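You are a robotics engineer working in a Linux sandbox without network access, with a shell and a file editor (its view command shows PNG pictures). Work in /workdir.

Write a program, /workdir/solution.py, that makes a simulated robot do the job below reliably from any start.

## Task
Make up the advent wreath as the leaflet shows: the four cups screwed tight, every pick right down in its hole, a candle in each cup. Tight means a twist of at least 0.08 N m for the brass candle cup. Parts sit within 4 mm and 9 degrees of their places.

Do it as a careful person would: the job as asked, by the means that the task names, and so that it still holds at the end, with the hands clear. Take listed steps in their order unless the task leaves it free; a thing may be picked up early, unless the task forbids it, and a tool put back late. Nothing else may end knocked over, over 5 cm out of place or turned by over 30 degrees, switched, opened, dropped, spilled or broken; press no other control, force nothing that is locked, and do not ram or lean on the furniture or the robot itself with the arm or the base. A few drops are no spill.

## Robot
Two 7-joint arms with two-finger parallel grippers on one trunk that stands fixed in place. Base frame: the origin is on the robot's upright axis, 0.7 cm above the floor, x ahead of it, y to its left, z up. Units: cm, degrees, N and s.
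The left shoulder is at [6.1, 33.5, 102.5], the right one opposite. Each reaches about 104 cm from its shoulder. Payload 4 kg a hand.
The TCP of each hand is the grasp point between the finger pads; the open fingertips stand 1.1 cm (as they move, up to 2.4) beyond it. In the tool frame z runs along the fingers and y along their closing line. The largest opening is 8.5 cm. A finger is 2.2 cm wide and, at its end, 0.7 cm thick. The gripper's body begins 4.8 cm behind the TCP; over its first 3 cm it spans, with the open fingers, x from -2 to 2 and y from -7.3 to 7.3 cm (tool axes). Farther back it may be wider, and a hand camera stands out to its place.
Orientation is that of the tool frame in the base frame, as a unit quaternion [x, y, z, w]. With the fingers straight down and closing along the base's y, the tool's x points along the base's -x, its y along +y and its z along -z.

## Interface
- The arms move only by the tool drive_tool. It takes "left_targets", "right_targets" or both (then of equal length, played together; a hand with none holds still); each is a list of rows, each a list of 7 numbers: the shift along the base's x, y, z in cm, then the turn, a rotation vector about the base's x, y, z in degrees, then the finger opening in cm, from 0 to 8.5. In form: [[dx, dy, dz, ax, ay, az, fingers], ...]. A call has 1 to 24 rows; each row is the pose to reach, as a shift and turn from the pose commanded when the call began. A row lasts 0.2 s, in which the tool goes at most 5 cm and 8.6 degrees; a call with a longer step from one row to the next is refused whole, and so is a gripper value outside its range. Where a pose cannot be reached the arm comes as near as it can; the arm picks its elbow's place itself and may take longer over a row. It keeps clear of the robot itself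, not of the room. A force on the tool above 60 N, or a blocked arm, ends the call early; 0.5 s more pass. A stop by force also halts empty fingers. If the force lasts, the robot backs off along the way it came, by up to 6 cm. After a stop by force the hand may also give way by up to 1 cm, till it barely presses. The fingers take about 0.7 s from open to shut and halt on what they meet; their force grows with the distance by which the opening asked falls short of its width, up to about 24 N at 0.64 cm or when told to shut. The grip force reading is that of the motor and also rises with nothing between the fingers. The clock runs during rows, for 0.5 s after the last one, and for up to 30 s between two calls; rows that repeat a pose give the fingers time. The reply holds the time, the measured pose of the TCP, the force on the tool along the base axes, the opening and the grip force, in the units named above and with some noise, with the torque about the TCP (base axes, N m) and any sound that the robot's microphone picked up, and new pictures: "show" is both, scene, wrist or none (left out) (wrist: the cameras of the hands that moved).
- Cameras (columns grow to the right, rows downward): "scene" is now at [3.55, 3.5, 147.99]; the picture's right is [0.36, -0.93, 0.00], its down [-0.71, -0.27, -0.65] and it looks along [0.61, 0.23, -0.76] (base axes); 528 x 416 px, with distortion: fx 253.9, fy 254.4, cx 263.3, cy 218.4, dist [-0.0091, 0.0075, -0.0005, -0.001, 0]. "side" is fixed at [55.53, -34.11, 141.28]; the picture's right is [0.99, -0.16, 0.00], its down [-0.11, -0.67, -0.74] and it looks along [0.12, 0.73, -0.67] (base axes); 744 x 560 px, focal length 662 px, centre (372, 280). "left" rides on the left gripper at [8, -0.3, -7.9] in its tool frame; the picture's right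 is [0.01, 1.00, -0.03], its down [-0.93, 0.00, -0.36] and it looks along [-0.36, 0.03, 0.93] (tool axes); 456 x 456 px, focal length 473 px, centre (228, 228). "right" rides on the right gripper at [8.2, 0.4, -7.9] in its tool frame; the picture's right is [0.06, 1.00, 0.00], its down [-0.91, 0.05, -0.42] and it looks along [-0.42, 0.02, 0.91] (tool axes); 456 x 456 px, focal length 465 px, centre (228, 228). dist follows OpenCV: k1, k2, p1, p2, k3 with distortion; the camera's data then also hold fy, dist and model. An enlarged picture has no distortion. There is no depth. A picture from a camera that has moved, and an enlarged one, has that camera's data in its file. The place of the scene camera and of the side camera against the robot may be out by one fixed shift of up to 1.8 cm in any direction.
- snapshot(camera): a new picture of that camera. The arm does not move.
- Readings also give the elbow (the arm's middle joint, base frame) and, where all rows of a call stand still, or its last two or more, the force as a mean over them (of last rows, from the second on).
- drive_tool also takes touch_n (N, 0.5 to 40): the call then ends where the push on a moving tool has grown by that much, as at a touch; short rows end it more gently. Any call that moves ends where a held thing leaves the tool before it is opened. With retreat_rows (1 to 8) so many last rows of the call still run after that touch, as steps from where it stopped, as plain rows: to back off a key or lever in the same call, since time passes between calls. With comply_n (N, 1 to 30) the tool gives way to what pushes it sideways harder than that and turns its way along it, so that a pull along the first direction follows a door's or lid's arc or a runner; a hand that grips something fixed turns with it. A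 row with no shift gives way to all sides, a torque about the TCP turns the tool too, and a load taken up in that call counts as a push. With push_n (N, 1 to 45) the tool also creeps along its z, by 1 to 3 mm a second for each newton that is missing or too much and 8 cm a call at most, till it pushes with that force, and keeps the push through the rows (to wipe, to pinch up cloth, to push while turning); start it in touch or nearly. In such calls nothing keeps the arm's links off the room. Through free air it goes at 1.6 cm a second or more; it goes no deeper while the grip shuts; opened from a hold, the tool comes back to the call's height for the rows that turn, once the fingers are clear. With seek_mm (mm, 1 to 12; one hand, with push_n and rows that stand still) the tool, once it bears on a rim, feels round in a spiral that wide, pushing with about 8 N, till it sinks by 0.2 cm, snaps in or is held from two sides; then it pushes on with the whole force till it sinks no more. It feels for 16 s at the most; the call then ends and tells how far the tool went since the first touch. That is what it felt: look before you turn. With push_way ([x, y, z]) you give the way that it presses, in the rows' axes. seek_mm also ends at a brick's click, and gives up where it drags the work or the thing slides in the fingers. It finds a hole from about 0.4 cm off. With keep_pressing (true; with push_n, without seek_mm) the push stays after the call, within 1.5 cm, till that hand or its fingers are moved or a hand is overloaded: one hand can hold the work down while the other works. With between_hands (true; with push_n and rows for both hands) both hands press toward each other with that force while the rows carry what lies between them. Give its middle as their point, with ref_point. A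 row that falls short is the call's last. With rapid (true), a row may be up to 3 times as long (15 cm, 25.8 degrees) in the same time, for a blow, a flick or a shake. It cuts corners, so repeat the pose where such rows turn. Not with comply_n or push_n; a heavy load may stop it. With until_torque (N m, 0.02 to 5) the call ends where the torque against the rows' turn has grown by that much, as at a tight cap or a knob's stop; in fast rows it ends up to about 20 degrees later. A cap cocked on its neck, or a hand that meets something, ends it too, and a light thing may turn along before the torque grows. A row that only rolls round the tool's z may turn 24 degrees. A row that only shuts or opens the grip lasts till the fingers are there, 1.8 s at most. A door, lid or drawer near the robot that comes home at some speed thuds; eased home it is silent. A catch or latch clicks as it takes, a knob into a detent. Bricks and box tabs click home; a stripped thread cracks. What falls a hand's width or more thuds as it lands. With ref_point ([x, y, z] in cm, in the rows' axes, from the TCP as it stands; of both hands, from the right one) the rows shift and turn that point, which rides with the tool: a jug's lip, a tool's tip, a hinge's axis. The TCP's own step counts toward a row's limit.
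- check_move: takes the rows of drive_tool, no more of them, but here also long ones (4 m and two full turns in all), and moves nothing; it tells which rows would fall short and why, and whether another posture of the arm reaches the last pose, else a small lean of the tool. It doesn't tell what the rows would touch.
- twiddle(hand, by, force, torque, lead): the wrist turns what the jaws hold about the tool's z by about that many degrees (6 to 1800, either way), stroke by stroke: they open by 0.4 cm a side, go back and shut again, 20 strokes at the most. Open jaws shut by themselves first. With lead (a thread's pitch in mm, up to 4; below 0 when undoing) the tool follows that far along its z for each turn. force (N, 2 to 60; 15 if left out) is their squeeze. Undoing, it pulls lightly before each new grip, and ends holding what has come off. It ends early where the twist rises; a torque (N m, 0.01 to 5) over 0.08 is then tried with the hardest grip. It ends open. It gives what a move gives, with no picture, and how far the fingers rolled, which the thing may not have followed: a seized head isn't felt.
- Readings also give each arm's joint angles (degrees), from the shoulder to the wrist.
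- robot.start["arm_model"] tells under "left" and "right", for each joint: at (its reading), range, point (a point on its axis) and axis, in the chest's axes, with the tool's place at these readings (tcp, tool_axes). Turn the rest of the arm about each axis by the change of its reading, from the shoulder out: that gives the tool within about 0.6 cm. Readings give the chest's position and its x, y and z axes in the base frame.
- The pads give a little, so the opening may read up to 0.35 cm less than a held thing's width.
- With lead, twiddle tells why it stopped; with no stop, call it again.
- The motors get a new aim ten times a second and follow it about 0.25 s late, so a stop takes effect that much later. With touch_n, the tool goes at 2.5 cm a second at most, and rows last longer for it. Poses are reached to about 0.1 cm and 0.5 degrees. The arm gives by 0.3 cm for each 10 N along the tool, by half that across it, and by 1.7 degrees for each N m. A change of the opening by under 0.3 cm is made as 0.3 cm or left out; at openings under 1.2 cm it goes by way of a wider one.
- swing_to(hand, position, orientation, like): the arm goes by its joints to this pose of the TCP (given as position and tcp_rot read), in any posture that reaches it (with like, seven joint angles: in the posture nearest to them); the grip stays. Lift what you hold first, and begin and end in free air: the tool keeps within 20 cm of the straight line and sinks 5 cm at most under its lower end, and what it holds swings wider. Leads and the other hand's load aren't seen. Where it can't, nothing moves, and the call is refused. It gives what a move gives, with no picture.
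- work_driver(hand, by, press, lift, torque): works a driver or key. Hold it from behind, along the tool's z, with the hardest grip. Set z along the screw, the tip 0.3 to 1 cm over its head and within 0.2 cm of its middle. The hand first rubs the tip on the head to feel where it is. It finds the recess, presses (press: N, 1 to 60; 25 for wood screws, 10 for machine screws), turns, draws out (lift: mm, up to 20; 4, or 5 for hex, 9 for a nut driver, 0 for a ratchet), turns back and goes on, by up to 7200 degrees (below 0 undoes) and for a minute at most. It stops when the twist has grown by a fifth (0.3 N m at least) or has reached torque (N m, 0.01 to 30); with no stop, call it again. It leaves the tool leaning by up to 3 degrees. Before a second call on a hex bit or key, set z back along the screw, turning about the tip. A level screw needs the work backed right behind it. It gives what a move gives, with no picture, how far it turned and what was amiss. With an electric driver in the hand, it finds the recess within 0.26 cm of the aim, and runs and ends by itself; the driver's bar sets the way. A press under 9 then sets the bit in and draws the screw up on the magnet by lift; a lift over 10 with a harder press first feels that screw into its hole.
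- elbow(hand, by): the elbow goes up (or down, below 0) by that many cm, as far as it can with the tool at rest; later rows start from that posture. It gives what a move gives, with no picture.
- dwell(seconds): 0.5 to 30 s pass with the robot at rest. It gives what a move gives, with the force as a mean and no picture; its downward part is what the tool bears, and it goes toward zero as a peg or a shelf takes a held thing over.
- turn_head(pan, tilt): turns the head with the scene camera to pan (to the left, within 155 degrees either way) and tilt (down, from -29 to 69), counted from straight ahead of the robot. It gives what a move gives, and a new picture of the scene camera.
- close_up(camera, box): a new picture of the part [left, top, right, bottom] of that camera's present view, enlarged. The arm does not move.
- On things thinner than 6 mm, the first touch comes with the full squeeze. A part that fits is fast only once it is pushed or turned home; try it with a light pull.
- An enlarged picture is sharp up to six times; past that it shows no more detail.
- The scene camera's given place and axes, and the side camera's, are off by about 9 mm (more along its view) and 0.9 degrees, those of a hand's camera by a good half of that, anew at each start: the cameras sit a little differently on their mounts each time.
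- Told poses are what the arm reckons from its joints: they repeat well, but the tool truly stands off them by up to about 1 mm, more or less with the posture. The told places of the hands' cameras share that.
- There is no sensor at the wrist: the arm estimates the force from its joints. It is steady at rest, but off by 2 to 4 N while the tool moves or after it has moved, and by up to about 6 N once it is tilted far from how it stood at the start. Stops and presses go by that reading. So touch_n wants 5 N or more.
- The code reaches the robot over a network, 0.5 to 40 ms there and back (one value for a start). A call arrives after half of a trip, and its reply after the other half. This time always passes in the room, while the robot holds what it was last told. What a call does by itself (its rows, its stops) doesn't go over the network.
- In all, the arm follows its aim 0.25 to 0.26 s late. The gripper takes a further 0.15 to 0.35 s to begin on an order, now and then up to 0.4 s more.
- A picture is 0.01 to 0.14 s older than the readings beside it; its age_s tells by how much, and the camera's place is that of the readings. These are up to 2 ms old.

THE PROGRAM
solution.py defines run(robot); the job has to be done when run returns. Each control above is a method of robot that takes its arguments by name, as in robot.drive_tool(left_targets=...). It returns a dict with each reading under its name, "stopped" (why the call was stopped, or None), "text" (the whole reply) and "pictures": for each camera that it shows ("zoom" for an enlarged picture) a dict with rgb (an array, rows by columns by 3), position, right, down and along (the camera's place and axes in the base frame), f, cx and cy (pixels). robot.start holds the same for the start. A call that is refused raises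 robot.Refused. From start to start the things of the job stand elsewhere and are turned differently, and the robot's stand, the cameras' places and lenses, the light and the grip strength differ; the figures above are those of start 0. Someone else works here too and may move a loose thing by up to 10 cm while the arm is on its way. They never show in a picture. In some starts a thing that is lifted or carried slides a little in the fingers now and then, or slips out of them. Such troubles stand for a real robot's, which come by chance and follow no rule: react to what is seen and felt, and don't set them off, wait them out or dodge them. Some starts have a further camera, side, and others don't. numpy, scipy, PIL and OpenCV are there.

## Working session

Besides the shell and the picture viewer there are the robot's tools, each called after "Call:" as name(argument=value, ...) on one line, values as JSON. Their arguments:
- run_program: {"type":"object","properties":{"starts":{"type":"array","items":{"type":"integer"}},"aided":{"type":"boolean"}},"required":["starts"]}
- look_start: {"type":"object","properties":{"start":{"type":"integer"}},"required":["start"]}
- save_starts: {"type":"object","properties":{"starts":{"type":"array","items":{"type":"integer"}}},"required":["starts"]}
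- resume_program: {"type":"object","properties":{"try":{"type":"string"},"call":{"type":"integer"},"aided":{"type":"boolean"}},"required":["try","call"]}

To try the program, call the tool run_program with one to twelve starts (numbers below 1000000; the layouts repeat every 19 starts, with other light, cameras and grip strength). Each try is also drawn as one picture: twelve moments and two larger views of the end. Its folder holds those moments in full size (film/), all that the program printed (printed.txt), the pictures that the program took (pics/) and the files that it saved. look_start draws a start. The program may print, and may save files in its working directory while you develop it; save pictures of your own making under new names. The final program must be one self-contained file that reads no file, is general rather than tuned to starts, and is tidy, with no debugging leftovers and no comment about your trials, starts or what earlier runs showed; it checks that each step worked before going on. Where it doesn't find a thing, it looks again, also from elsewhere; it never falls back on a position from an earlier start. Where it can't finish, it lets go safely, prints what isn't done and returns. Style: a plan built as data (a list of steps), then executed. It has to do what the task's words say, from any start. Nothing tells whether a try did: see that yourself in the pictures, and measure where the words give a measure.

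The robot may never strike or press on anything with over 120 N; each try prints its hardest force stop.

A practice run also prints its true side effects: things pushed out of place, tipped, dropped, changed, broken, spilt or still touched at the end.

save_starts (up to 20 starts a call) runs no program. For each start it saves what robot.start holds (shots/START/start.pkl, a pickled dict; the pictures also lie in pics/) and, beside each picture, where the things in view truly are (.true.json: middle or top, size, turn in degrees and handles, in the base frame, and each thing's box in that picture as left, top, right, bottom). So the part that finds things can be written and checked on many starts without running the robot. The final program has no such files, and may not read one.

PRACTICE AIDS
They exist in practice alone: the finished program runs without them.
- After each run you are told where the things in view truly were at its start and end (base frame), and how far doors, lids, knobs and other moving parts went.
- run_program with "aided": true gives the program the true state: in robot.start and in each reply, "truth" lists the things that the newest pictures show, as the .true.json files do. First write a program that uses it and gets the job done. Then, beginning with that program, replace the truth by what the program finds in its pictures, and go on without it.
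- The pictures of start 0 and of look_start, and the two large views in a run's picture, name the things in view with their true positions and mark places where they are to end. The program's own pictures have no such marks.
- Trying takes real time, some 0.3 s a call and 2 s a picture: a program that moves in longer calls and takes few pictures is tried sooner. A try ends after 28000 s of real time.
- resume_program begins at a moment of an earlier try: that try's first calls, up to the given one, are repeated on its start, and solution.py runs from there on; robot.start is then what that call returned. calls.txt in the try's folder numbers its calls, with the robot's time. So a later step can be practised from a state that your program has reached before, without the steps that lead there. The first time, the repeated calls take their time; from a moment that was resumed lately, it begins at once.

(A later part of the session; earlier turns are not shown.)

Call:
run_program(starts=[4,5,6,7,8,9,10,11,13,14,15,17], aided=true)

```text
start 4: the program ran to its end; ended at 918 s after 482 calls; force stops 0; side effects: none; picture: runs/011_start4/film.png
truly, at the start (base frame, cm): large birch slice middle [69.9, 7.2, 76.3], turned -67.0 degrees; tall red candle middle [64.2, 33.5, 79.3], turned 32.0 degrees; tall red candle middle [70.8, 34.2, 79.3], turned -148.0 degrees; tall red candle middle [77.4, 34.9, 79.3], turned 94.0 degrees; tall red candle middle [84.0, 35.6, 79.3], turned -7.0 degrees; silver ball pick middle [58.5, 20.6, 76.7], turned 66.0 degrees; boxwood pick middle [57.6, -16.9, 76.7], turned 25.0 degrees; frosted cone pick middle [64.8, 22.5, 77.0], turned 81.0 degrees; boxwood pick middle [64.7, -15.0, 76.7], turned 5.0 degrees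; silver ball pick middle [71.2, 24.4, 76.7], turned -77.0 degrees; boxwood pick middle [71.8, -13.0, 76.7], turned 153.0 degrees; frosted cone pick middle [77.5, 26.3, 77.0], turned -136.0 degrees; boxwood pick middle [78.9, -11.1, 76.7], turned 119.0 degrees; brass candle cup middle [52.0, 16.2, 75.0], turned -94.0 degrees; brass candle cup middle [53.7, 5.2, 75.0], turned -104.0 degrees; brass candle cup middle [54.8, -3.6, 75.0], turned 4.0 degrees
truly, at the end (base frame, cm): large birch slice middle [70.1, 7.3, 76.3], turned -69.0 degrees; tall red candle middle [76.7, 4.4, 84.6], turned 11.0 degrees; tall red candle middle [78.8, 18.7, 74.5], turned -122.0 degrees; tall red candle middle [67.2, 0.7, 84.6], turned 65.0 degrees; tall red candle middle [83.9, 35.6, 79.3], turned -7.0 degrees; silver ball pick middle [71.1, 4.5, 79.0], turned 107.0 degrees; boxwood pick middle [72.9, -0.2, 79.0], turned 44.0 degrees; frosted cone pick middle [72.8, 8.3, 79.3], turned 50.0 degrees; boxwood pick middle [77.5, 10.1, 79.0], turned 163.0 degrees; silver ball pick middle [69.0, 10.0, 79.0], turned -49.0 degrees; boxwood pick middle [67.2, 14.7, 79.0], turned 161.0 degrees; frosted cone pick middle [67.3, 6.2, 79.3], turned -164.0 degrees; boxwood pick middle [62.7, 4.5, 79.0], turned 116.0 degrees; brass candle cup middle [76.6, 4.3, 79.8], turned 68.0 degrees; brass candle cup middle [73.0, 13.8, 79.8], turned 106.0 degrees; brass candle cup middle [67.1, 0.7, 79.8], turned -158.0 degrees
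e 9 [ 0.18 -0.06  1.88] 0 [ 0.2  0.1 -0.8] 854.0
  probe 10 [0.28 0.14 1.88] 0 [ 0.6 -0.8 -0.5] 857.7
  probe 11 [-0.02  0.34  1.88] 0 [-0.3 -1.4 -0.5] 860.9
  probe 12 [-0.32  0.14  1.88] 0 [-1.2 -1.  -1.2] 863.9
  probe 13 [-0.22 -0.26  1.88] 1 [ 0.9 -0.2 -0.2] 866.9
  probe 14 [ 0.18 -0.36  1.88] 0 [ 2.2 -0.8 -0.8] 870.0
  probe 15 [0.38 0.04 1.88] 1 [-0.4 -0.6 -0.4] 873.0
  probe 16 [0.18 0.34 1.88] 0 [-1.6 -0.1 -0.4] 875.8
  probe 17 [-0.22  0.34  1.88] 0 [ 1.3 -0.4 -0.2] 878.9
  probe 18 [-0.42  0.04  1.88] 0 [-0.1 -0.5  1.5] 881.8
  pressed [-0.42  0.04  1.88] 0 [-1.5  0.1  7.1] 883.9
  end [  5.78   4.84 -10.12] 90 [-0.1 -1.  -2.7] 888.7
3 candle [77.4 34.9 74.1] left tilt 5 [  0.06   1.16 -28.02   4.54   3.61] t 888.7
  width 2.189423076923077
  in-hand err [ 0.01 -0.03  0.01] 1
  probe 0 [ 0.02 -0.04 -0.02] 0 [-1.3  0.1  2.6] 908.1
  pressed [ 0.02 -0.04 -0.02] 0 [-2.6  0.7  7.7] 910.2
  end [ 0.02 -0.04 -0.02] 0 [-2.5 -1.3 -2. ] 915.1
real 847.7675244808197 cpu 7.156388623

start 5: the program ran to its end; ended at 928 s after 470 calls; force stops 0; side effects: none; picture: runs/011_start5/film.png
truly, at the start (base frame, cm): large birch slice middle [69.1, -6.7, 76.5], turned -95.0 degrees; tall red candle middle [57.0, 17.5, 79.7], turned 83.0 degrees; tall red candle middle [63.4, 20.2, 79.7], turned -34.0 degrees; tall red candle middle [69.7, 22.9, 79.7], turned -122.0 degrees; tall red candle middle [76.1, 25.6, 79.7], turned -105.0 degrees; silver ball pick middle [58.7, 11.2, 77.0], turned -61.0 degrees; boxwood pick middle [57.2, -28.4, 77.0], turned 75.0 degrees; frosted cone pick middle [65.5, 12.5, 77.3], turned -47.0 degrees; boxwood pick middle [64.7, -26.7, 77.0], turned 20.0 degrees; silver ball pick middle [74.5, 9.5, 76.4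], turned -139.0 degrees; boxwood pick middle [72.2, -25.0, 77.0], turned 53.0 degrees; frosted cone pick middle [79.0, 15.2, 77.3], turned -50.0 degrees; boxwood pick middle [79.7, -23.3, 77.0], turned 121.0 degrees; brass candle cup middle [51.5, 3.7, 75.3], turned -81.0 degrees; brass candle cup middle [54.8, -6.3, 75.3], turned -94.0 degrees; brass candle cup middle [52.7, -16.4, 75.3], turned 158.0 degrees
truly, at the end (base frame, cm): large birch slice middle [69.2, -6.8, 76.5], turned -96.0 degrees; tall red candle middle [75.0, -2.1, 85.2], turned 61.0 degrees; tall red candle middle [73.9, -12.6, 85.2], turned -59.0 degrees; tall red candle middle [64.5, -0.9, 85.2], turned -143.0 degrees; tall red candle middle [76.1, 25.6, 79.7], turned -105.0 degrees; silver ball pick middle [68.9, -9.8, 79.4], turned -22.0 degrees; boxwood pick middle [68.3, -15.0, 79.4], turned 108.0 degrees; frosted cone pick middle [72.2, -7.1, 79.7], turned -72.0 degrees; boxwood pick middle [77.4, -7.7, 79.4], turned 43.0 degrees; silver ball pick middle [69.5, -3.7, 79.4], turned -130.0 degrees; boxwood pick middle [70.1, 1.5, 79.4], turned 23.0 degrees; frosted cone pick middle [66.2, -6.4, 79.7], turned -61.0 degrees; boxwood pick middle [60.9, -5.9, 79.4], turned 139.0 degrees; brass candle cup middle [75.0, -2.1, 80.2], turned -79.0 degrees; brass candle cup middle [73.9, -12.6, 80.2], turned -69.0 degrees; brass candle cup middle [64.5, -0.9, 80.2], turned -87.0 degrees
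57.   17.5  74.28] right tilt 15 [ 0.56 44.8  24.34  4.01  3.64] t 829.1
  width 2.1188940092165898
  in-hand err [-0.04 -0.01 -0.25] 1
  probe 0 [ 0.07 -0.02  0.02] 1 [1.2 0.  6. ] 859.6
  pressed [ 0.07 -0.02  0.12] 1 [ 0.7 -0.4  7.2] 861.8
  end [-0.03 -0.02  0.02] 0 [0.8 0.3 0.4] 866.6
2 candle [63.4  20.2  74.28] right tilt 20 [ 1.   42.91 16.96  3.96  3.59] t 866.6
  width 2.1594470046082948
  in-hand err [-0.01  0.01 -0.03] 0
  probe 0 [-0.02  0.03  0.02] 0 [-0.5 -1.5  3.9] 885.4
  pressed [-0.02  0.03  0.02] 0 [-1.7 -2.1  7.7] 887.5
  end [-0.02  0.03  0.02] 0 [ 1.3 -1.3  1.3] 892.0
3 candle [69.7  22.9  74.28] left tilt 5 [  0.06  -9.48 -30.51   3.71   3.82] t 892.0
  swing right [-52.8   4.2 -49.2 108.8   3.9  58.5  -2.6]
  width 2.1188940092165898
  in-hand err [ 0.01 -0.02  0.04] 1
  probe 0 [0.02 0.07 0.02] 0 [-0.5 -1.2  1.1] 917.0
  pressed [ 0.02 -0.03  0.02] 0 [-2.1 -0.5  6.7] 919.2
  end [0.02 0.07 0.02] 0 [ 0.6  2.2 -1.3] 923.8
real 808.3116252422333 cpu 7.289794632

start 6: the program ran to its end; ended at 870 s after 443 calls; force stops 0; side effects: none; picture: runs/011_start6/film.png
truly, at the start (base frame, cm): large birch slice middle [64.3, 2.2, 76.9], turned -24.0 degrees; tall red candle middle [30.9, 12.2, 80.1], turned -75.0 degrees; tall red candle middle [35.5, 17.4, 80.1], turned 42.0 degrees; tall red candle middle [40.0, 22.5, 80.1], turned 146.0 degrees; tall red candle middle [44.6, 27.7, 80.1], turned -4.0 degrees; silver ball pick middle [37.3, 4.9, 76.8], turned 149.0 degrees; boxwood pick middle [69.1, -21.4, 77.4], turned -108.0 degrees; frosted cone pick middle [43.5, 10.8, 77.6], turned 34.0 degrees; boxwood pick middle [73.6, -15.2, 77.4], turned -4.0 degrees; silver ball pick middle [46.4, 17.0, 77.4],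 turned 98.0 degrees; boxwood pick middle [78.0, -8.9, 77.4], turned 96.0 degrees; frosted cone pick middle [49.2, 23.3, 77.6], turned -73.0 degrees; boxwood pick middle [82.5, -2.7, 77.4], turned -44.0 degrees; brass candle cup middle [43.4, -2.9, 75.6], turned -151.0 degrees; brass candle cup middle [49.1, 4.7, 75.6], turned -77.0 degrees; brass candle cup middle [52.7, -9.6, 75.6], turned -12.0 degrees
truly, at the end (base frame, cm): large birch slice middle [64.6, 2.5, 76.9], turned -25.0 degrees; tall red candle middle [71.7, 5.1, 85.6], turned -59.0 degrees; tall red candle middle [67.2, -4.5, 85.6], turned 8.0 degrees; tall red candle middle [62.1, 9.5, 85.6], turned 141.0 degrees; tall red candle middle [44.6, 27.7, 80.1], turned -4.0 degrees; silver ball pick middle [67.4, 1.2, 79.7], turned 163.0 degrees; boxwood pick middle [72.1, -1.0, 79.7], turned -102.0 degrees; frosted cone pick middle [65.9, 5.3, 80.0], turned 40.0 degrees; boxwood pick middle [68.1, 10.0, 79.7], turned -5.0 degrees; silver ball pick middle [61.9, 3.8, 79.7], turned 111.0 degrees; boxwood pick middle [57.1, 6.0, 79.7], turned 90.0 degrees; frosted cone pick middle [63.3, -0.3, 80.0], turned -92.0 degrees; boxwood pick middle [61.2, -5.0, 79.7], turned -43.0 degrees; brass candle cup middle [71.7, 5.1, 80.6], turned -77.0 degrees; brass candle cup middle [67.2, -4.5, 80.6], turned 21.0 degrees; brass candle cup middle [62.1, 9.5, 80.6], turned 121.0 degrees
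61.3
1 candle [30.9 12.2 74.7] left tilt 10 [  0.25 -40.5  -23.44   1.66   3.69] t 761.3
  swing right [-67.6   7.7 -67.3 108.4   9.1  58.8  -8.1]
  width 2.098148148148148
  in-hand err [-0.02 -0.01 -0.02] 0
  probe 0 [0.09 0.05 0.06] 0 [-1.6 -0.2  3.7] 801.3
  pressed [0.09 0.05 0.06] 0 [-2.8  0.2  7. ] 803.4
  end [0.09 0.05 0.06] 0 [-1.1  0.1 -0.3] 808.2
2 candle [35.5 17.4 74.7] right tilt 0 [ 0.   59.86 25.36  4.48  3.86] t 808.2
  width 2.210185185185185
  in-hand err [-0.09 -0.03 -0.03] 1
  probe 0 [0.05 0.01 0.06] 0 [-2.2 -0.6  3.5] 831.6
  pressed [0.05 0.01 0.06] 0 [-2.1 -1.3  6.9] 833.7
  end [0.05 0.01 0.06] 0 [ 0.2  0.9 -0.4] 838.6
3 candle [40.  22.5 74.7] left tilt 0 [  0.   -17.94 -23.17   1.52   3.86] t 838.6
  width 2.210185185185185
  in-hand err [ 0.02  0.   -0.04] 0
  probe 0 [ 0.05 -0.01  0.06] 0 [-2.2  0.3  4. ] 859.8
  pressed [ 0.05 -0.01  0.06] 0 [-4.   1.   8.6] 861.9
  end [ 0.05 -0.01  0.06] 0 [-0.7  1.1 -1.3] 866.7
real 1281.176748752594 cpu 7.945905679

start 7: the program ran to its end; ended at 909 s after 489 calls; force stops 0; side effects: none; picture: runs/011_start7/film.png
truly, at the start (base frame, cm): large birch slice middle [72.3, 2.3, 75.8], turned 24.0 degrees; tall red candle middle [56.1, 29.8, 78.8], turned -123.0 degrees; tall red candle middle [62.5, 29.0, 78.8], turned -73.0 degrees; tall red candle middle [68.9, 28.1, 78.8], turned -19.0 degrees; tall red candle middle [75.3, 27.3, 78.8], turned 169.0 degrees; silver ball pick middle [55.7, 20.9, 76.2], turned 74.0 degrees; boxwood pick middle [59.4, -21.7, 76.2], turned -46.0 degrees; frosted cone pick middle [62.1, 19.8, 76.5], turned -167.0 degrees; boxwood pick middle [66.7, -21.6, 76.2], turned 174.0 degrees; silver ball pick middle [68.5, 18.7, 76.2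], turned 168.0 degrees; boxwood pick middle [73.9, -21.5, 76.2], turned 151.0 degrees; frosted cone pick middle [74.9, 17.6, 76.5], turned -14.0 degrees; boxwood pick middle [81.1, -21.3, 76.2], turned 72.0 degrees; brass candle cup middle [55.3, 9.4, 74.6], turned -87.0 degrees; brass candle cup middle [57.8, 1.2, 74.6], turned -114.0 degrees; brass candle cup middle [55.8, -3.8, 74.6], turned -82.0 degrees
truly, at the end (base frame, cm): large birch slice middle [72.7, 2.9, 75.8], turned 13.0 degrees; tall red candle middle [78.7, -0.9, 84.0], turned -151.0 degrees; tall red candle middle [76.5, 8.9, 84.0], turned -89.0 degrees; tall red candle middle [69.0, -3.1, 84.0], turned -45.0 degrees; tall red candle middle [75.3, 27.3, 78.8], turned 169.0 degrees; silver ball pick middle [75.5, 3.5, 78.5], turned 105.0 degrees; boxwood pick middle [85.6, 6.6, 75.5], turned -151.0 degrees; frosted cone pick middle [72.1, 5.7, 78.7], turned -167.0 degrees; boxwood pick middle [71.0, 10.5, 78.5], turned 177.0 degrees; silver ball pick middle [69.9, 2.2, 78.5], turned 106.0 degrees; boxwood pick middle [65.1, 1.2, 78.5], turned 142.0 degrees; frosted cone pick middle [73.3, 0.1, 78.7], turned -18.0 degrees; boxwood pick middle [74.4, -4.7, 78.5], turned 27.0 degrees; brass candle cup middle [78.6, -0.9, 79.3], turned 123.0 degrees; brass candle cup middle [76.5, 8.8, 79.3], turned 125.0 degrees; brass candle cup middle [68.9, -3.1, 79.3], turned 164.0 degrees
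ndle [56.1 29.8 73.7] right tilt 20 [ 1.   51.55 24.16  2.3   3.27] t 809.5
  width 2.146078431372549
  in-hand err [-0.02  0.14  0.08] 1
  probe 0 [ 0.02 -0.07  0.04] 0 [-2.8  0.6  2.9] 840.9
  pressed [ 0.02 -0.07  0.04] 0 [-4.4  0.   8.1] 843.1
  end [ 0.02 -0.07  0.04] 0 [0.5 0.5 0.1] 847.8
2 candle [62.5 29.  73.7] left tilt 15 [  0.56  -4.48 -19.16   4.27   3.33] t 847.8
  swing right [-59.2   5.4 -56.2 108.5   5.1  58.6  -3.7]
  width 2.1137254901960785
  in-hand err [-0.01 -0.06 -0.04] 0
  probe 0 [0.07 0.02 0.04] 1 [-0.2 -1.1  3.1] 873.5
  pressed [0.07 0.02 0.04] 0 [-1.1 -0.7  6.7] 875.7
  end [0.07 0.02 0.04] 0 [-0.6 -1.   0.2] 880.6
3 candle [68.9 28.1 73.7] left tilt 10 [  0.25  -4.84 -30.01   4.38   3.42] t 880.6
  width 2.1892156862745096
  in-hand err [-0.05  0.04  0.02] 0
  probe 0 [ 0.03 -0.02  0.04] 0 [-1.   0.   4.1] 899.1
  pressed [ 0.03 -0.02  0.04] 0 [-2.   0.7  7.4] 901.3
  end [ 0.03 -0.02  0.04] 0 [-0.8 -2.7  0.6] 906.0
real 807.3980267047882 cpu 7.10719646

start 8: the program ran to its end; ended at 912 s after 488 calls; force stops 0; side effects: none; picture: runs/011_start8/film.png
truly, at the start (base frame, cm): large birch slice middle [65.8, 0.8, 76.9], turned -40.0 degrees; tall red candle middle [31.8, 4.2, 80.2], turned -96.0 degrees; tall red candle middle [36.0, 10.1, 80.2], turned 169.0 degrees; tall red candle middle [40.1, 16.0, 80.2], turned 155.0 degrees; tall red candle middle [44.3, 21.8, 80.2], turned -10.0 degrees; silver ball pick middle [42.4, 1.2, 77.4], turned 178.0 degrees; boxwood pick middle [70.3, -23.9, 77.4], turned 141.0 degrees; frosted cone pick middle [46.3, 7.3, 77.7], turned -150.0 degrees; boxwood pick middle [75.4, -17.7, 77.4], turned 71.0 degrees; silver ball pick middle [50.2, 13.3, 77.4],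 turned -169.0 degrees; boxwood pick middle [80.4, -11.4, 77.4], turned 163.0 degrees; frosted cone pick middle [54.1, 19.4, 77.7], turned 177.0 degrees; boxwood pick middle [85.5, -5.2, 77.4], turned -65.0 degrees; brass candle cup middle [42.3, -5.3, 75.6], turned 45.0 degrees; brass candle cup middle [50.3, -10.9, 75.6], turned -124.0 degrees; brass candle cup middle [57.9, -14.6, 75.6], turned 155.0 degrees
truly, at the end (base frame, cm): large birch slice middle [66.1, 1.1, 76.9], turned -43.0 degrees; tall red candle middle [26.7, 11.1, 75.0], turned -28.0 degrees; tall red candle middle [74.4, -12.1, 75.0], turned 127.0 degrees; tall red candle middle [65.8, 8.9, 86.0], turned 160.0 degrees; tall red candle middle [44.3, 21.8, 80.2], turned -10.0 degrees; silver ball pick middle [68.5, -1.1, 79.9], turned -178.0 degrees; boxwood pick middle [72.4, -4.7, 79.9], turned 147.0 degrees; frosted cone pick middle [68.3, 3.4, 80.2], turned -139.0 degrees; boxwood pick middle [72.0, 7.4, 79.9], turned 67.0 degrees; silver ball pick middle [63.8, 3.3, 79.9], turned -173.0 degrees; boxwood pick middle [59.8, 7.0, 79.9], turned 153.0 degrees; frosted cone pick middle [64.0, -1.3, 80.2], turned -177.0 degrees; boxwood pick middle [60.2, -5.2, 79.9], turned -57.0 degrees; brass candle cup middle [73.9, 1.4, 80.8], turned -62.0 degrees; brass candle cup middle [66.4, -6.7, 80.8], turned 167.0 degrees; brass candle cup middle [65.9, 8.9, 80.8], turned 100.0 degrees
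robe 9 [ 0.33 -0.1   2.06] 7 [-0.2 -0.6  2.2] 847.5
  probe 10 [0.23 0.1  2.06] 7 [-0.4 -0.1  2.3] 850.3
  probe 11 [0.03 0.3  2.16] 7 [-0.8 -1.3  1.4] 853.1
  probe 12 [-0.37  0.1   2.16] 7 [-0.4 -0.3  1.2] 855.9
  probe 13 [-0.27 -0.3   2.16] 7 [-0.4 -1.3  1.4] 858.6
  probe 14 [ 0.23 -0.4   2.16] 7 [ 0.1 -0.5  2.4] 861.3
  probe 15 [0.43 0.   2.06] 6 [-0.3 -0.4  1.8] 864.3
  probe 16 [0.03 0.3  2.06] 7 [-0.3 -0.7  1.7] 867.2
  probe 17 [-0.17  0.3   2.16] 6 [-0.3  0.   1.6] 870.2
  probe 18 [-0.37  0.    2.16] 7 [-0.2  0.2  1.2] 873.0
  pressed [-0.37  0.    2.16] 7 [-1.4 -0.4  7.5] 875.1
  end [  8.03  -5.4  -10.94] 90 [ 0.2 -0.9  1.7] 879.7
3 candle [40.1  16.   74.55] left tilt 0 [  0.   -26.91 -22.21   1.59   4.1 ] t 879.7
  width 2.1123893805309732
  in-hand err [ 0.   -0.05  0.05] 1
  probe 0 [-0.03 -0.    0.06] 0 [0.3 0.9 5.4] 902.6
  pressed [-0.03 -0.    0.06] 0 [-0.4  2.2  7.3] 904.8
  end [-0.03 -0.    0.06] 0 [-0.9  2.1 -0.2] 909.5
real 840.5633103847504 cpu 7.62705845

start 9: the program ran to its end; ended at 823 s after 433 calls; force stops 0; side effects: aw cup0 was turned back after it was tightened; picture: runs/011_start9/film.png
truly, at the start (base frame, cm): large birch slice middle [72.8, 24.0, 77.8], turned -87.0 degrees; tall red candle middle [53.7, 45.0, 81.1], turned 89.0 degrees; tall red candle middle [60.1, 48.4, 81.1], turned -100.0 degrees; tall red candle middle [66.5, 51.7, 81.1], turned 79.0 degrees; tall red candle middle [72.9, 55.1, 81.1], turned 31.0 degrees; silver ball pick middle [56.7, 36.5, 78.3], turned -130.0 degrees; boxwood pick middle [63.8, 3.0, 78.3], turned -147.0 degrees; frosted cone pick middle [63.2, 39.7, 78.6], turned 8.0 degrees; boxwood pick middle [71.6, 5.0, 78.3], turned -145.0 degrees; silver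 ball pick middle [69.7, 42.9, 78.3], turned 64.0 degrees; boxwood pick middle [79.4, 7.1, 78.3], turned -88.0 degrees; frosted cone pick middle [76.2, 46.1, 78.6], turned 139.0 degrees; boxwood pick middle [87.2, 9.1, 78.3], turned 110.0 degrees; brass candle cup middle [53.1, 31.1, 76.5], turned -54.0 degrees; brass candle cup middle [53.1, 23.3, 76.5], turned 57.0 degrees; brass candle cup middle [57.2, 16.6, 76.5], turned 60.0 degrees
truly, at the end (base frame, cm): large birch slice middle [72.8, 24.3, 77.8], turned -86.0 degrees; tall red candle middle [78.7, 19.2, 87.1], turned 62.0 degrees; tall red candle middle [78.0, 30.2, 86.9], turned -118.0 degrees; tall red candle middle [67.6, 18.3, 86.9], turned 48.0 degrees; tall red candle middle [72.9, 55.1, 81.1], turned 31.0 degrees; silver ball pick middle [73.0, 21.1, 80.8], turned 137.0 degrees; boxwood pick middle [73.4, 15.6, 80.8], turned -160.0 degrees; frosted cone pick middle [76.0, 24.5, 81.1], turned 5.0 degrees; boxwood pick middle [81.4, 24.9, 80.8], turned -121.0 degrees; silver ball pick middle [72.5, 27.5, 80.8], turned 60.0 degrees; boxwood pick middle [72.2, 33.0, 80.8], turned -114.0 degrees; frosted cone pick middle [69.6, 24.1, 81.1], turned 120.0 degrees; boxwood pick middle [87.2, 9.3, 78.3], turned 124.0 degrees; brass candle cup middle [78.7, 19.2, 81.8], turned -107.0 degrees; brass candle cup middle [77.9, 30.2, 81.7], turned 161.0 degrees; brass candle cup middle [67.7, 18.4, 81.7], turned -129.0 degrees
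 in-hand err [-0.2   0.02 -0.33] 3
  probe 0 [-0.02  0.04  2.22] 3 [1.9 0.4 2.1] 750.2
  probe 1 [-0.12 -0.16  2.32] 4 [0.6 1.1 4.1] 752.9
  probe 2 [ 0.08 -0.16  2.32] 3 [-0.8  2.4  2.5] 755.8
  probe 3 [ 0.28 -0.06  0.32] 3 [-0.5  1.3  5.7] 760.8
  pressed [ 0.28 -0.06  0.32] 3 [-0.8  1.4  7.1] 762.9
  end [-0.02  0.04  0.22] 0 [ 1.4 -0.9  0.5] 767.6
2 candle [60.1  48.4  75.42] left tilt 10 [ 0.25 15.41 -2.62  4.66  3.96] t 767.6
  width 2.170925110132159
  in-hand err [0.02 0.06 0.07] 1
  probe 0 [-0.04 -0.02  0.02] 0 [-2.2  2.1  3.7] 785.5
  pressed [-0.04 -0.02  0.02] 0 [-3.2  2.2  7. ] 787.6
  end [ 0.06 -0.02  0.02] 0 [ 1.5  0.9 -0.5] 792.7
3 candle [66.5  51.7  75.42] left tilt 0 [  0.    16.76 -13.81   4.23   4.13] t 792.7
  width 2.170925110132159
  in-hand err [0.08 0.03 0.04] 0
  probe 0 [-0.06 -0.08  0.02] 0 [-1.2  1.3  2.8] 811.6
  pressed [ 0.04 -0.08  0.02] 0 [-3.3  1.8  7.2] 813.7
  end [-0.06 -0.08  0.02] 0 [0.5 0.6 1.1] 819.2
real 724.2010889053345 cpu 6.140274517

start 10: the program ran to its end; ended at 743 s after 394 calls; force stops 0; side effects: none; picture: runs/011_start10/film.png
truly, at the start (base frame, cm): large birch slice middle [68.9, 15.4, 76.9], turned -71.0 degrees; tall red candle middle [55.5, 37.6, 79.9], turned 17.0 degrees; tall red candle middle [62.0, 39.0, 79.9], turned -87.0 degrees; tall red candle middle [68.5, 40.4, 79.9], turned -155.0 degrees; tall red candle middle [75.1, 41.8, 79.9], turned 154.0 degrees; silver ball pick middle [51.5, 29.2, 77.3], turned -144.0 degrees; boxwood pick middle [58.6, -11.0, 77.3], turned 6.0 degrees; frosted cone pick middle [58.1, 30.4, 77.6], turned -180.0 degrees; boxwood pick middle [65.7, -8.8, 77.3], turned -174.0 degrees; silver ball pick middle [64.7, 31.6,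 77.3], turned 126.0 degrees; boxwood pick middle [72.8, -6.5, 77.3], turned 107.0 degrees; frosted cone pick middle [71.2, 32.8, 77.6], turned 123.0 degrees; boxwood pick middle [79.9, -4.2, 77.3], turned -105.0 degrees; brass candle cup middle [51.0, 21.8, 75.6], turned -76.0 degrees; brass candle cup middle [50.5, 13.0, 75.6], turned -82.0 degrees; brass candle cup middle [51.5, 7.3, 75.6], turned -73.0 degrees
truly, at the end (base frame, cm): large birch slice middle [69.1, 15.5, 76.9], turned -76.0 degrees; tall red candle middle [75.3, 11.8, 84.9], turned -9.0 degrees; tall red candle middle [72.9, 21.7, 85.3], turned -102.0 degrees; tall red candle middle [65.4, 9.3, 85.3], turned 177.0 degrees; tall red candle middle [75.1, 41.8, 79.9], turned 154.0 degrees; silver ball pick middle [69.8, 12.7, 79.6], turned 143.0 degrees; boxwood pick middle [71.0, 7.8, 79.6], turned 14.0 degrees; frosted cone pick middle [72.0, 16.3, 79.9], turned -162.0 degrees; boxwood pick middle [76.9, 17.5, 79.6], turned -152.0 degrees; silver ball pick middle [68.4, 18.4, 79.6], turned 154.0 degrees; boxwood pick middle [67.2, 23.3, 79.6], turned 109.0 degrees; frosted cone pick middle [66.3, 14.8, 79.9], turned 116.0 degrees; boxwood pick middle [61.3, 13.6, 79.6], turned -107.0 degrees; brass candle cup middle [55.3, 22.1, 75.6], turned 40.0 degrees; brass candle cup middle [72.9, 21.7, 80.4], turned -97.0 degrees; brass candle cup middle [65.4, 9.4, 80.4], turned -91.0 degrees
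 [55.5  37.6  74.65] left tilt 10 [  0.25   4.79 -17.19   4.36   4.2 ] t 645.6
  swing right [-49.1   4.8 -45.8 108.3   4.4  58.4  -3.1]
  width 2.189523809523809
  in-hand err [0.02 0.08 0.03] 0
  probe 0 [-0.02 -0.06 -0.3 ] 0 [-0.3 -1.9  0. ] 683.0
  pressed [ 0.08 -0.06 -0.4 ] 0 [-2.2 -0.8  8.3] 685.1
  end [-0.02  0.04 -0.4 ] 0 [ 0.5 -2.6  2.2] 690.5
2 candle [62.   39.   74.65] left tilt 5 [ 0.06  5.65 -9.88  4.48  3.63] t 690.5
  width 2.189523809523809
  in-hand err [ 0.01 -0.01  0.05] 0
  probe 0 [ 0.06 -0.02  0.  ] 0 [-0.1 -0.2  1.3] 708.2
  pressed [ 0.06 -0.02  0.  ] 0 [-2.1  0.7  7.7] 710.3
  end [ 0.06 -0.02  0.  ] 0 [-0.1 -1.6  0.5] 715.2
3 candle [68.5  40.4  74.65] left tilt 0 [  0.     6.33 -22.     4.55   3.72] t 715.2
  width 2.189523809523809
  in-hand err [ 0.07 -0.01  0.04] 0
  probe 0 [0.04 0.02 0.  ] 0 [-2.2 -0.3  3.9] 733.4
  pressed [0.04 0.02 0.  ] 0 [-3.2  0.2  7.3] 735.5
  end [0.04 0.02 0.  ] 0 [-1.7 -1.9  1.1] 740.3
real 652.421749830246 cpu 6.600869038

start 11: the program ran to its end; ended at 841 s after 441 calls; force stops 0; side effects: aw cup0 was turned back after it was tightened; picture: runs/011_start11/film.png
truly, at the start (base frame, cm): large birch slice middle [75.9, 14.9, 76.6], turned -88.0 degrees; tall red candle middle [53.2, 42.9, 79.9], turned -133.0 degrees; tall red candle middle [60.4, 42.6, 79.9], turned 56.0 degrees; tall red candle middle [67.7, 42.2, 79.9], turned -90.0 degrees; tall red candle middle [74.9, 41.9, 79.9], turned 98.0 degrees; silver ball pick middle [54.1, 30.9, 77.0], turned 29.0 degrees; boxwood pick middle [64.0, -7.8, 77.0], turned -38.0 degrees; frosted cone pick middle [61.3, 31.4, 77.3], turned -155.0 degrees; boxwood pick middle [71.8, -5.7, 77.0], turned -152.0 degrees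; silver ball pick middle [68.6, 31.9, 77.0], turned 85.0 degrees; boxwood pick middle [79.6, -3.5, 77.0], turned -14.0 degrees; frosted cone pick middle [75.8, 32.4, 77.3], turned 141.0 degrees; boxwood pick middle [87.4, -1.4, 77.0], turned -108.0 degrees; brass candle cup middle [54.2, 23.1, 75.2], turned -165.0 degrees; brass candle cup middle [56.8, 14.9, 75.2], turned -84.0 degrees; brass candle cup middle [56.7, 8.1, 75.2], turned 97.0 degrees
truly, at the end (base frame, cm): large birch slice middle [75.5, 15.1, 76.6], turned -90.0 degrees; tall red candle middle [81.1, 9.5, 85.8], turned -162.0 degrees; tall red candle middle [81.1, 20.7, 85.7], turned 36.0 degrees; tall red candle middle [69.9, 9.5, 85.7], turned -119.0 degrees; tall red candle middle [74.9, 41.9, 79.9], turned 98.0 degrees; silver ball pick middle [75.5, 11.9, 79.5], turned 35.0 degrees; boxwood pick middle [75.4, 6.4, 79.5], turned -43.0 degrees; frosted cone pick middle [78.7, 15.1, 79.8], turned -169.0 degrees; boxwood pick middle [84.2, 15.1, 79.5], turned -134.0 degrees; silver ball pick middle [75.5, 18.3, 79.5], turned 84.0 degrees; boxwood pick middle [75.5, 23.8, 79.5], turned -35.0 degrees; frosted cone pick middle [72.3, 15.1, 79.8], turned 127.0 degrees; boxwood pick middle [66.8, 15.1, 79.5], turned -101.0 degrees; brass candle cup middle [81.0, 9.5, 80.5], turned 171.0 degrees; brass candle cup middle [81.1, 20.6, 80.4], turned 74.0 degrees; brass candle cup middle [69.9, 9.6, 80.4], turned -37.0 degrees
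9 74.2] left tilt 20 [  1.    12.28 -17.28   4.42   4.51] t 739.0
  width 2.0842105263157897
  in-hand err [-0.03 -0.03  0.02] 0
  probe 0 [ 0.03 -0.03  0.08] 0 [ 0.2 -0.3  4.3] 772.3
  pressed [ 0.03 -0.03  0.08] 0 [-0.3 -0.1  7.5] 774.4
  end [ 0.03 -0.03  0.08] 0 [-0.7  0.2  2.2] 779.1
2 candle [60.4 42.5 74.2] left tilt 15 [ 0.56 10.27 -9.19  4.65  3.91] t 779.1
  width 2.16140350877193
  in-hand err [ 0.09  0.01 -0.04] 1
  probe 0 [-0.07 -0.07 -0.02] 0 [-1.3  0.9  5.5] 799.6
  pressed [-0.07 -0.07 -0.02] 0 [-2.   1.   7.7] 801.7
  end [ 0.03  0.03 -0.02] 0 [-1.   0.3  1.5] 806.5
3 candle [67.7 42.2 74.2] left tilt 0 [  0.     8.79 -20.09   4.22   4.15] t 806.5
  width 2.16140350877193
  in-hand err [ 0.04  0.04 -0.02] 0
  probe 0 [-0.03 -0.03 -0.02] 0 [-1.   0.8  4.3] 825.4
  pressed [-0.03 -0.03 -0.02] 0 [-1.1  0.9  7.3] 827.5
  end [-0.03 -0.03 -0.02] 0 [-1.   1.9  1.8] 832.4
  swing left [-119.7  -12.7  -99.2  107.7  -17.6   61.4   21.3]
real 758.7903311252594 cpu 6.348209146

start 13: the program ran to its end; ended at 868 s after 454 calls; force stops 0; side effects: none; picture: runs/011_start13/film.png
truly, at the start (base frame, cm): large birch slice middle [67.1, -11.0, 77.0], turned -98.0 degrees; tall red candle middle [59.6, 19.2, 80.0], turned -137.0 degrees; tall red candle middle [66.2, 18.6, 80.0], turned -133.0 degrees; tall red candle middle [72.7, 18.0, 80.0], turned -82.0 degrees; tall red candle middle [79.3, 17.3, 80.0], turned -177.0 degrees; silver ball pick middle [60.3, 8.8, 77.4], turned 24.0 degrees; boxwood pick middle [50.6, -29.8, 77.4], turned -90.0 degrees; frosted cone pick middle [66.8, 8.1, 77.7], turned -5.0 degrees; boxwood pick middle [57.9, -30.8, 77.4], turned -161.0 degrees; silver ball pick middle [73.4, 7.3,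 77.4], turned -123.0 degrees; boxwood pick middle [65.2, -31.7, 77.4], turned -52.0 degrees; frosted cone pick middle [79.9, 6.6, 77.7], turned -114.0 degrees; boxwood pick middle [72.4, -32.7, 77.4], turned 130.0 degrees; brass candle cup middle [53.5, 7.2, 75.7], turned -146.0 degrees; brass candle cup middle [53.1, -0.2, 75.7], turned -109.0 degrees; brass candle cup middle [53.2, -8.0, 75.7], turned 65.0 degrees
truly, at the end (base frame, cm): large birch slice middle [66.4, -10.5, 77.0], turned -110.0 degrees; tall red candle middle [72.8, -7.5, 85.2], turned -160.0 degrees; tall red candle middle [69.4, -17.0, 85.2], turned -159.0 degrees; tall red candle middle [63.3, -4.0, 85.2], turned -102.0 degrees; tall red candle middle [79.3, 17.3, 80.0], turned -177.0 degrees; silver ball pick middle [65.4, -13.3, 79.6], turned -35.0 degrees; boxwood pick middle [63.7, -18.0, 79.6], turned -69.0 degrees; frosted cone pick middle [69.1, -11.5, 79.9], turned -13.0 degrees; boxwood pick middle [73.8, -13.2, 79.6], turned -147.0 degrees; silver ball pick middle [67.4, -7.8, 79.6], turned -126.0 degrees; boxwood pick middle [69.1, -3.1, 79.6], turned 52.0 degrees; frosted cone pick middle [63.6, -9.5, 79.9], turned -131.0 degrees; boxwood pick middle [59.0, -7.9, 79.6], turned 155.0 degrees; brass candle cup middle [72.8, -7.5, 80.5], turned -30.0 degrees; brass candle cup middle [69.4, -17.0, 80.5], turned 69.0 degrees; brass candle cup middle [63.3, -4.1, 80.5], turned -96.0 degrees
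 44.33 21.14  2.7   3.4 ] t 768.2
  width 2.072463768115942
  in-hand err [-0.11 -0.06 -0.35] 2
  probe 0 [-0.08  0.08  1.82] 2 [0.9 0.8 2. ] 796.6
  probe 1 [-0.18 -0.22  1.82] 2 [1.  2.  2.1] 799.6
  probe 2 [ 0.12 -0.02  0.12] 2 [0.5 3.2 0.1] 804.3
  pressed [ 0.12 -0.02  0.02] 2 [-2.9  2.5  7.4] 806.4
  end [-0.08 -0.02 -0.08] 0 [1.1 1.6 0.6] 811.0
2 candle [66.2  18.6  74.83] right tilt 20 [ 1.   40.71 14.49  2.72  3.37] t 811.0
  width 2.114975845410628
  in-hand err [ 0.06 -0.01 -0.02] 1
  probe 0 [-0.02 -0.02  0.02] 1 [1.2 0.6 2.2] 830.1
  pressed [-0.02 -0.02  0.02] 0 [-0.7 -0.1  8.3] 832.2
  end [-0.02 -0.02 -0.08] 0 [1.7 1.4 0.2] 836.5
3 candle [72.7  18.   74.83] left tilt 5 [  0.06 -13.12 -33.21   4.46   3.56] t 836.5
  width 2.114975845410628
  in-hand err [ 0.07 -0.05  0.02] 1
  probe 0 [-0.08  0.02 -0.08] 0 [0.1 0.1 4.1] 858.1
  pressed [-0.08  0.02 -0.08] 0 [-0.4  0.7  7.5] 860.2
  end [-0.08  0.02 -0.08] 0 [ 1.5 -0.4  0.6] 864.6
real 783.9548881053925 cpu 7.30919778

start 14: the program ran to its end; ended at 759 s after 407 calls; force stops 0; side effects: none; picture: runs/011_start14/film.png
truly, at the start (base frame, cm): large birch slice middle [67.7, -5.2, 76.0], turned -100.0 degrees; tall red candle middle [56.0, 20.9, 79.1], turned -141.0 degrees; tall red candle middle [62.4, 23.3, 79.1], turned -30.0 degrees; tall red candle middle [68.8, 25.6, 79.1], turned 60.0 degrees; tall red candle middle [75.1, 28.0, 79.1], turned -92.0 degrees; silver ball pick middle [60.7, 8.9, 76.4], turned 169.0 degrees; boxwood pick middle [55.8, -23.8, 76.4], turned 128.0 degrees; frosted cone pick middle [67.3, 10.5, 76.7], turned -164.0 degrees; boxwood pick middle [63.3, -24.3, 76.4], turned -75.0 degrees; silver ball pick middle [73.9, 12.2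, 76.4], turned -70.0 degrees; boxwood pick middle [70.8, -24.7, 76.4], turned 159.0 degrees; frosted cone pick middle [80.5, 13.8, 76.7], turned -67.0 degrees; boxwood pick middle [78.4, -25.2, 76.4], turned 155.0 degrees; brass candle cup middle [52.1, 9.0, 74.7], turned -108.0 degrees; brass candle cup middle [52.1, 1.6, 74.7], turned -67.0 degrees; brass candle cup middle [53.1, -4.9, 74.7], turned -158.0 degrees
truly, at the end (base frame, cm): large birch slice middle [67.4, -5.4, 76.0], turned -103.0 degrees; tall red candle middle [73.6, -1.5, 84.5], turned -155.0 degrees; tall red candle middle [71.3, -11.6, 84.5], turned -55.0 degrees; tall red candle middle [63.5, 0.8, 84.1], turned 39.0 degrees; tall red candle middle [75.1, 28.0, 79.1], turned -92.0 degrees; silver ball pick middle [66.7, -8.3, 78.7], turned 179.0 degrees; boxwood pick middle [65.6, -13.4, 78.7], turned 145.0 degrees; frosted cone pick middle [70.3, -6.0, 79.0], turned 163.0 degrees; boxwood pick middle [75.3, -7.2, 78.7], turned -63.0 degrees; silver ball pick middle [68.0, -2.4, 78.7], turned -63.0 degrees; boxwood pick middle [69.1, 2.5, 78.7], turned -119.0 degrees; frosted cone pick middle [64.4, -4.7, 79.0], turned -87.0 degrees; boxwood pick middle [59.4, -3.6, 78.7], turned 177.0 degrees; brass candle cup middle [73.6, -1.5, 79.6], turned -69.0 degrees; brass candle cup middle [71.3, -11.6, 79.6], turned 39.0 degrees; brass candle cup middle [53.6, 2.1, 74.7], turned -160.0 degrees
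4] 0 [-2.  -0.9 -1.4] 663.0
1 candle [56.   20.9  73.77] left tilt 15 [  0.56 -14.13 -27.32   3.41   3.55] t 663.0
  width 2.1793427230046944
  in-hand err [ 0.04 -0.13  0.02] 0
  probe 0 [-0.04  0.   -0.02] 0 [ 0.  -2.2  1.5] 698.3
  pressed [-0.04  0.   -0.02] 0 [-1.6 -1.3  7.5] 700.4
  end [-0.04  0.   -0.02] 0 [ 2.2 -1.2 -0.3] 705.0
2 candle [62.4  23.3  73.77] left tilt 20 [  1.   -10.24 -34.61   3.49   2.92] t 705.0
  width 2.1793427230046944
  in-hand err [-0.05 -0.06  0.01] 0
  probe 0 [ 0.    0.04 -0.02] 0 [ 1.5 -0.2  3.8] 723.7
  pressed [ 0.    0.04 -0.02] 0 [ 0.6 -0.5  6.9] 725.8
  end [ 0.    0.04 -0.02] 0 [ 1.8 -2.1 -2.5] 730.6
3 candle [68.8  25.6  73.77] left tilt 0 [  0.    -7.17 -29.55   3.79   4.05] t 730.6
  width 2.148356807511737
  in-hand err [-0.15 -0.04 -0.01] 0
  probe 0 [-0.   -0.04 -0.12] 0 [ 0.8 -0.5 -0.4] 749.2
  pressed [-0.   -0.04 -0.42] 0 [-0.5 -0.3  8. ] 751.3
  end [-0.   -0.04 -0.42] 0 [ 0.5 -1.9 -1.7] 756.1
real 1002.3216619491577 cpu 7.198838128

start 15: the program ran to its end; ended at 976 s after 480 calls; force stops 0; side effects: none; picture: runs/011_start15/film.png
truly, at the start (base frame, cm): large birch slice middle [70.0, -8.1, 77.5], turned -103.0 degrees; tall red candle middle [60.3, 19.5, 80.8], turned -153.0 degrees; tall red candle middle [67.4, 21.4, 80.8], turned -178.0 degrees; tall red candle middle [74.5, 23.3, 80.8], turned -109.0 degrees; tall red candle middle [81.6, 25.3, 80.8], turned -26.0 degrees; silver ball pick middle [57.4, 11.0, 77.9], turned 96.0 degrees; boxwood pick middle [51.9, -22.5, 77.9], turned 32.0 degrees; frosted cone pick middle [64.7, 11.0, 78.2], turned 112.0 degrees; boxwood pick middle [60.0, -24.0, 77.9], turned 138.0 degrees; silver ball pick middle [72.1, 10.9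, 77.9], turned -170.0 degrees; boxwood pick middle [68.0, -25.5, 77.9], turned 78.0 degrees; frosted cone pick middle [79.4, 10.8, 78.2], turned -150.0 degrees; boxwood pick middle [76.1, -27.0, 77.9], turned -169.0 degrees; brass candle cup middle [54.2, 5.7, 76.1], turned -105.0 degrees; brass candle cup middle [51.8, -0.8, 76.1], turned -107.0 degrees; brass candle cup middle [51.6, -6.7, 76.1], turned -101.0 degrees
truly, at the end (base frame, cm): large birch slice middle [70.2, -8.0, 77.5], turned -107.0 degrees; tall red candle middle [77.3, -4.3, 86.7], turned -175.0 degrees; tall red candle middle [74.0, -15.1, 86.7], turned 156.0 degrees; tall red candle middle [66.4, -1.0, 86.7], turned -129.0 degrees; tall red candle middle [81.6, 25.3, 80.8], turned -26.0 degrees; silver ball pick middle [69.3, -11.1, 80.5], turned 35.0 degrees; boxwood pick middle [67.7, -16.4, 80.5], turned 43.0 degrees; frosted cone pick middle [73.3, -9.0, 80.8], turned 129.0 degrees; boxwood pick middle [78.7, -10.6, 80.5], turned 146.0 degrees; silver ball pick middle [71.1, -4.9, 80.5], turned 140.0 degrees; boxwood pick middle [72.8, 0.5, 80.5], turned 49.0 degrees; frosted cone pick middle [67.1, -7.1, 80.8], turned -166.0 degrees; boxwood pick middle [61.8, -5.4, 80.5], turned -156.0 degrees; brass candle cup middle [77.2, -4.2, 81.4], turned -177.0 degrees; brass candle cup middle [74.0, -15.0, 81.4], turned -171.0 degrees; brass candle cup middle [66.5, -1.0, 81.4], turned -85.0 degrees
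5  75.02] right tilt 20 [ 1.   44.15 22.22  3.94  3.92] t 876.8
  width 2.2095238095238092
  in-hand err [-0.06  0.06 -0.01] 0
  probe 0 [ 0.05 -0.05 -0.04] 0 [-0.8  0.   1.2] 907.2
  pressed [ 0.05 -0.05 -0.04] 0 [-2.3 -0.9  7.7] 909.3
  end [ 0.05 -0.05 -0.04] 0 [-0.2  0.8  0.1] 914.2
2 candle [67.4  21.4  75.02] right tilt 25 [ 1.56 41.66 15.12  3.99  3.87] t 914.2
  width 2.1333333333333333
  in-hand err [-0.04  0.08  0.05] 0
  probe 0 [-0.05 -0.05 -0.04] 0 [-0.4  0.5  0.5] 933.1
  pressed [ 0.05 -0.05 -0.04] 0 [-2.  -0.3  7.7] 935.3
  end [ 0.05 -0.05 -0.04] 0 [ 0.1  0.8 -0.3] 939.9
3 candle [74.5  23.3  75.02] left tilt 5 [  0.06  -8.47 -29.65   4.41   4.15] t 939.9
  swing right [-53.1   4.3 -49.3 108.8   3.6  58.5  -2.5]
  width 2.1714285714285713
  in-hand err [-0.    0.13  0.06] 1
  probe 0 [ 0.05 -0.05 -0.04] 0 [ 0.  -1.2  1.8] 965.6
  pressed [ 0.05 -0.05 -0.04] 0 [-1.6 -0.5  7.3] 967.8
  end [-0.05 -0.05 -0.04] 0 [0.3 0.4 1.6] 972.5
real 899.3607726097107 cpu 7.199828603

start 17: the program ran to its end; ended at 867 s after 444 calls; force stops 0; side effects: none; picture: runs/011_start17/film.png
truly, at the start (base frame, cm): large birch slice middle [68.8, -1.1, 77.6], turned -25.0 degrees; tall red candle middle [43.7, 13.9, 80.8], turned 134.0 degrees; tall red candle middle [45.7, 20.6, 80.8], turned -102.0 degrees; tall red candle middle [47.7, 27.2, 80.8], turned 29.0 degrees; tall red candle middle [49.7, 33.8, 80.8], turned -178.0 degrees; silver ball pick middle [46.3, 3.8, 78.1], turned -1.0 degrees; boxwood pick middle [72.3, -23.3, 78.1], turned 42.0 degrees; frosted cone pick middle [50.0, 9.6, 78.4], turned -166.0 degrees; boxwood pick middle [78.3, -18.4, 78.1], turned 162.0 degrees; silver ball pick middle [57.7, 11.5, 77.5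], turned 152.0 degrees; boxwood pick middle [84.3, -13.5, 78.1], turned -105.0 degrees; frosted cone pick middle [57.4, 21.4, 78.4], turned -73.0 degrees; boxwood pick middle [90.3, -8.7, 78.1], turned 26.0 degrees; brass candle cup middle [50.7, -4.8, 76.3], turned -39.0 degrees; brass candle cup middle [54.5, -9.6, 76.3], turned -39.0 degrees; brass candle cup middle [59.9, -13.9, 76.3], turned -33.0 degrees
truly, at the end (base frame, cm): large birch slice middle [69.0, -1.0, 77.6], turned -26.0 degrees; tall red candle middle [76.1, 1.5, 86.4], turned 137.0 degrees; tall red candle middle [71.5, -8.1, 86.4], turned -134.0 degrees; tall red candle middle [66.5, 6.1, 86.4], turned 13.0 degrees; tall red candle middle [49.7, 33.8, 80.8], turned -178.0 degrees; silver ball pick middle [71.7, -2.3, 80.4], turned 21.0 degrees; boxwood pick middle [76.5, -4.6, 80.4], turned 58.0 degrees; frosted cone pick middle [70.3, 1.8, 80.7], turned -164.0 degrees; boxwood pick middle [72.6, 6.5, 80.4], turned -180.0 degrees; silver ball pick middle [66.2, 0.4, 80.4], turned -124.0 degrees; boxwood pick middle [61.5, 2.7, 80.4], turned -106.0 degrees; frosted cone pick middle [67.6, -3.8, 80.7], turned -96.0 degrees; boxwood pick middle [65.3, -8.5, 80.4], turned 32.0 degrees; brass candle cup middle [76.1, 1.5, 81.3], turned 83.0 degrees; brass candle cup middle [71.4, -8.1, 81.3], turned 82.0 degrees; brass candle cup middle [66.5, 6.1, 81.3], turned 173.0 degrees
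.9  75.35] left tilt 20 [  1.   -27.35 -24.5    1.4    3.61] t 758.9
  swing right [-116.8  -14.5  -93.1  108.2  -19.7   62.7   25.4]
  width 2.179816513761468
  in-hand err [-0.07 -0.   -0.  ] 0
  probe 0 [0.08 0.05 0.08] 0 [-0.9  0.3  3.2] 798.5
  pressed [-0.02  0.05  0.08] 0 [-2.4  1.   7.7] 800.6
  end [-0.02  0.05  0.08] 0 [ 0.8  1.  -0.6] 805.1
2 candle [45.7  20.6  75.35] right tilt 10 [ 0.25 53.6  21.15  4.15  3.75] t 805.1
  width 2.179816513761468
  in-hand err [-0.07 -0.04  0.01] 0
  probe 0 [0.05 0.02 0.08] 0 [-1.8 -0.4  3.8] 828.6
  pressed [0.05 0.02 0.08] 0 [-2.9 -0.8  8. ] 830.7
  end [0.05 0.02 0.08] 0 [-2.7 -1.5 -0.5] 835.4
3 candle [47.7  27.2  75.35] left tilt 0 [  0.    -8.55 -24.26   1.49   3.91] t 835.4
  width 2.1091743119266053
  in-hand err [-0.   -0.04  0.02] 1
  probe 0 [-0.05  0.08  0.08] 0 [-2.6 -0.2  2.1] 857.2
  pressed [-0.05 -0.02  0.08] 0 [-5.5  0.1  7.5] 859.3
  end [-0.05 -0.02  0.08] 0 [ 0.6  1.5 -1.3] 864.0
real 773.4738926887512 cpu 7.23323953
```

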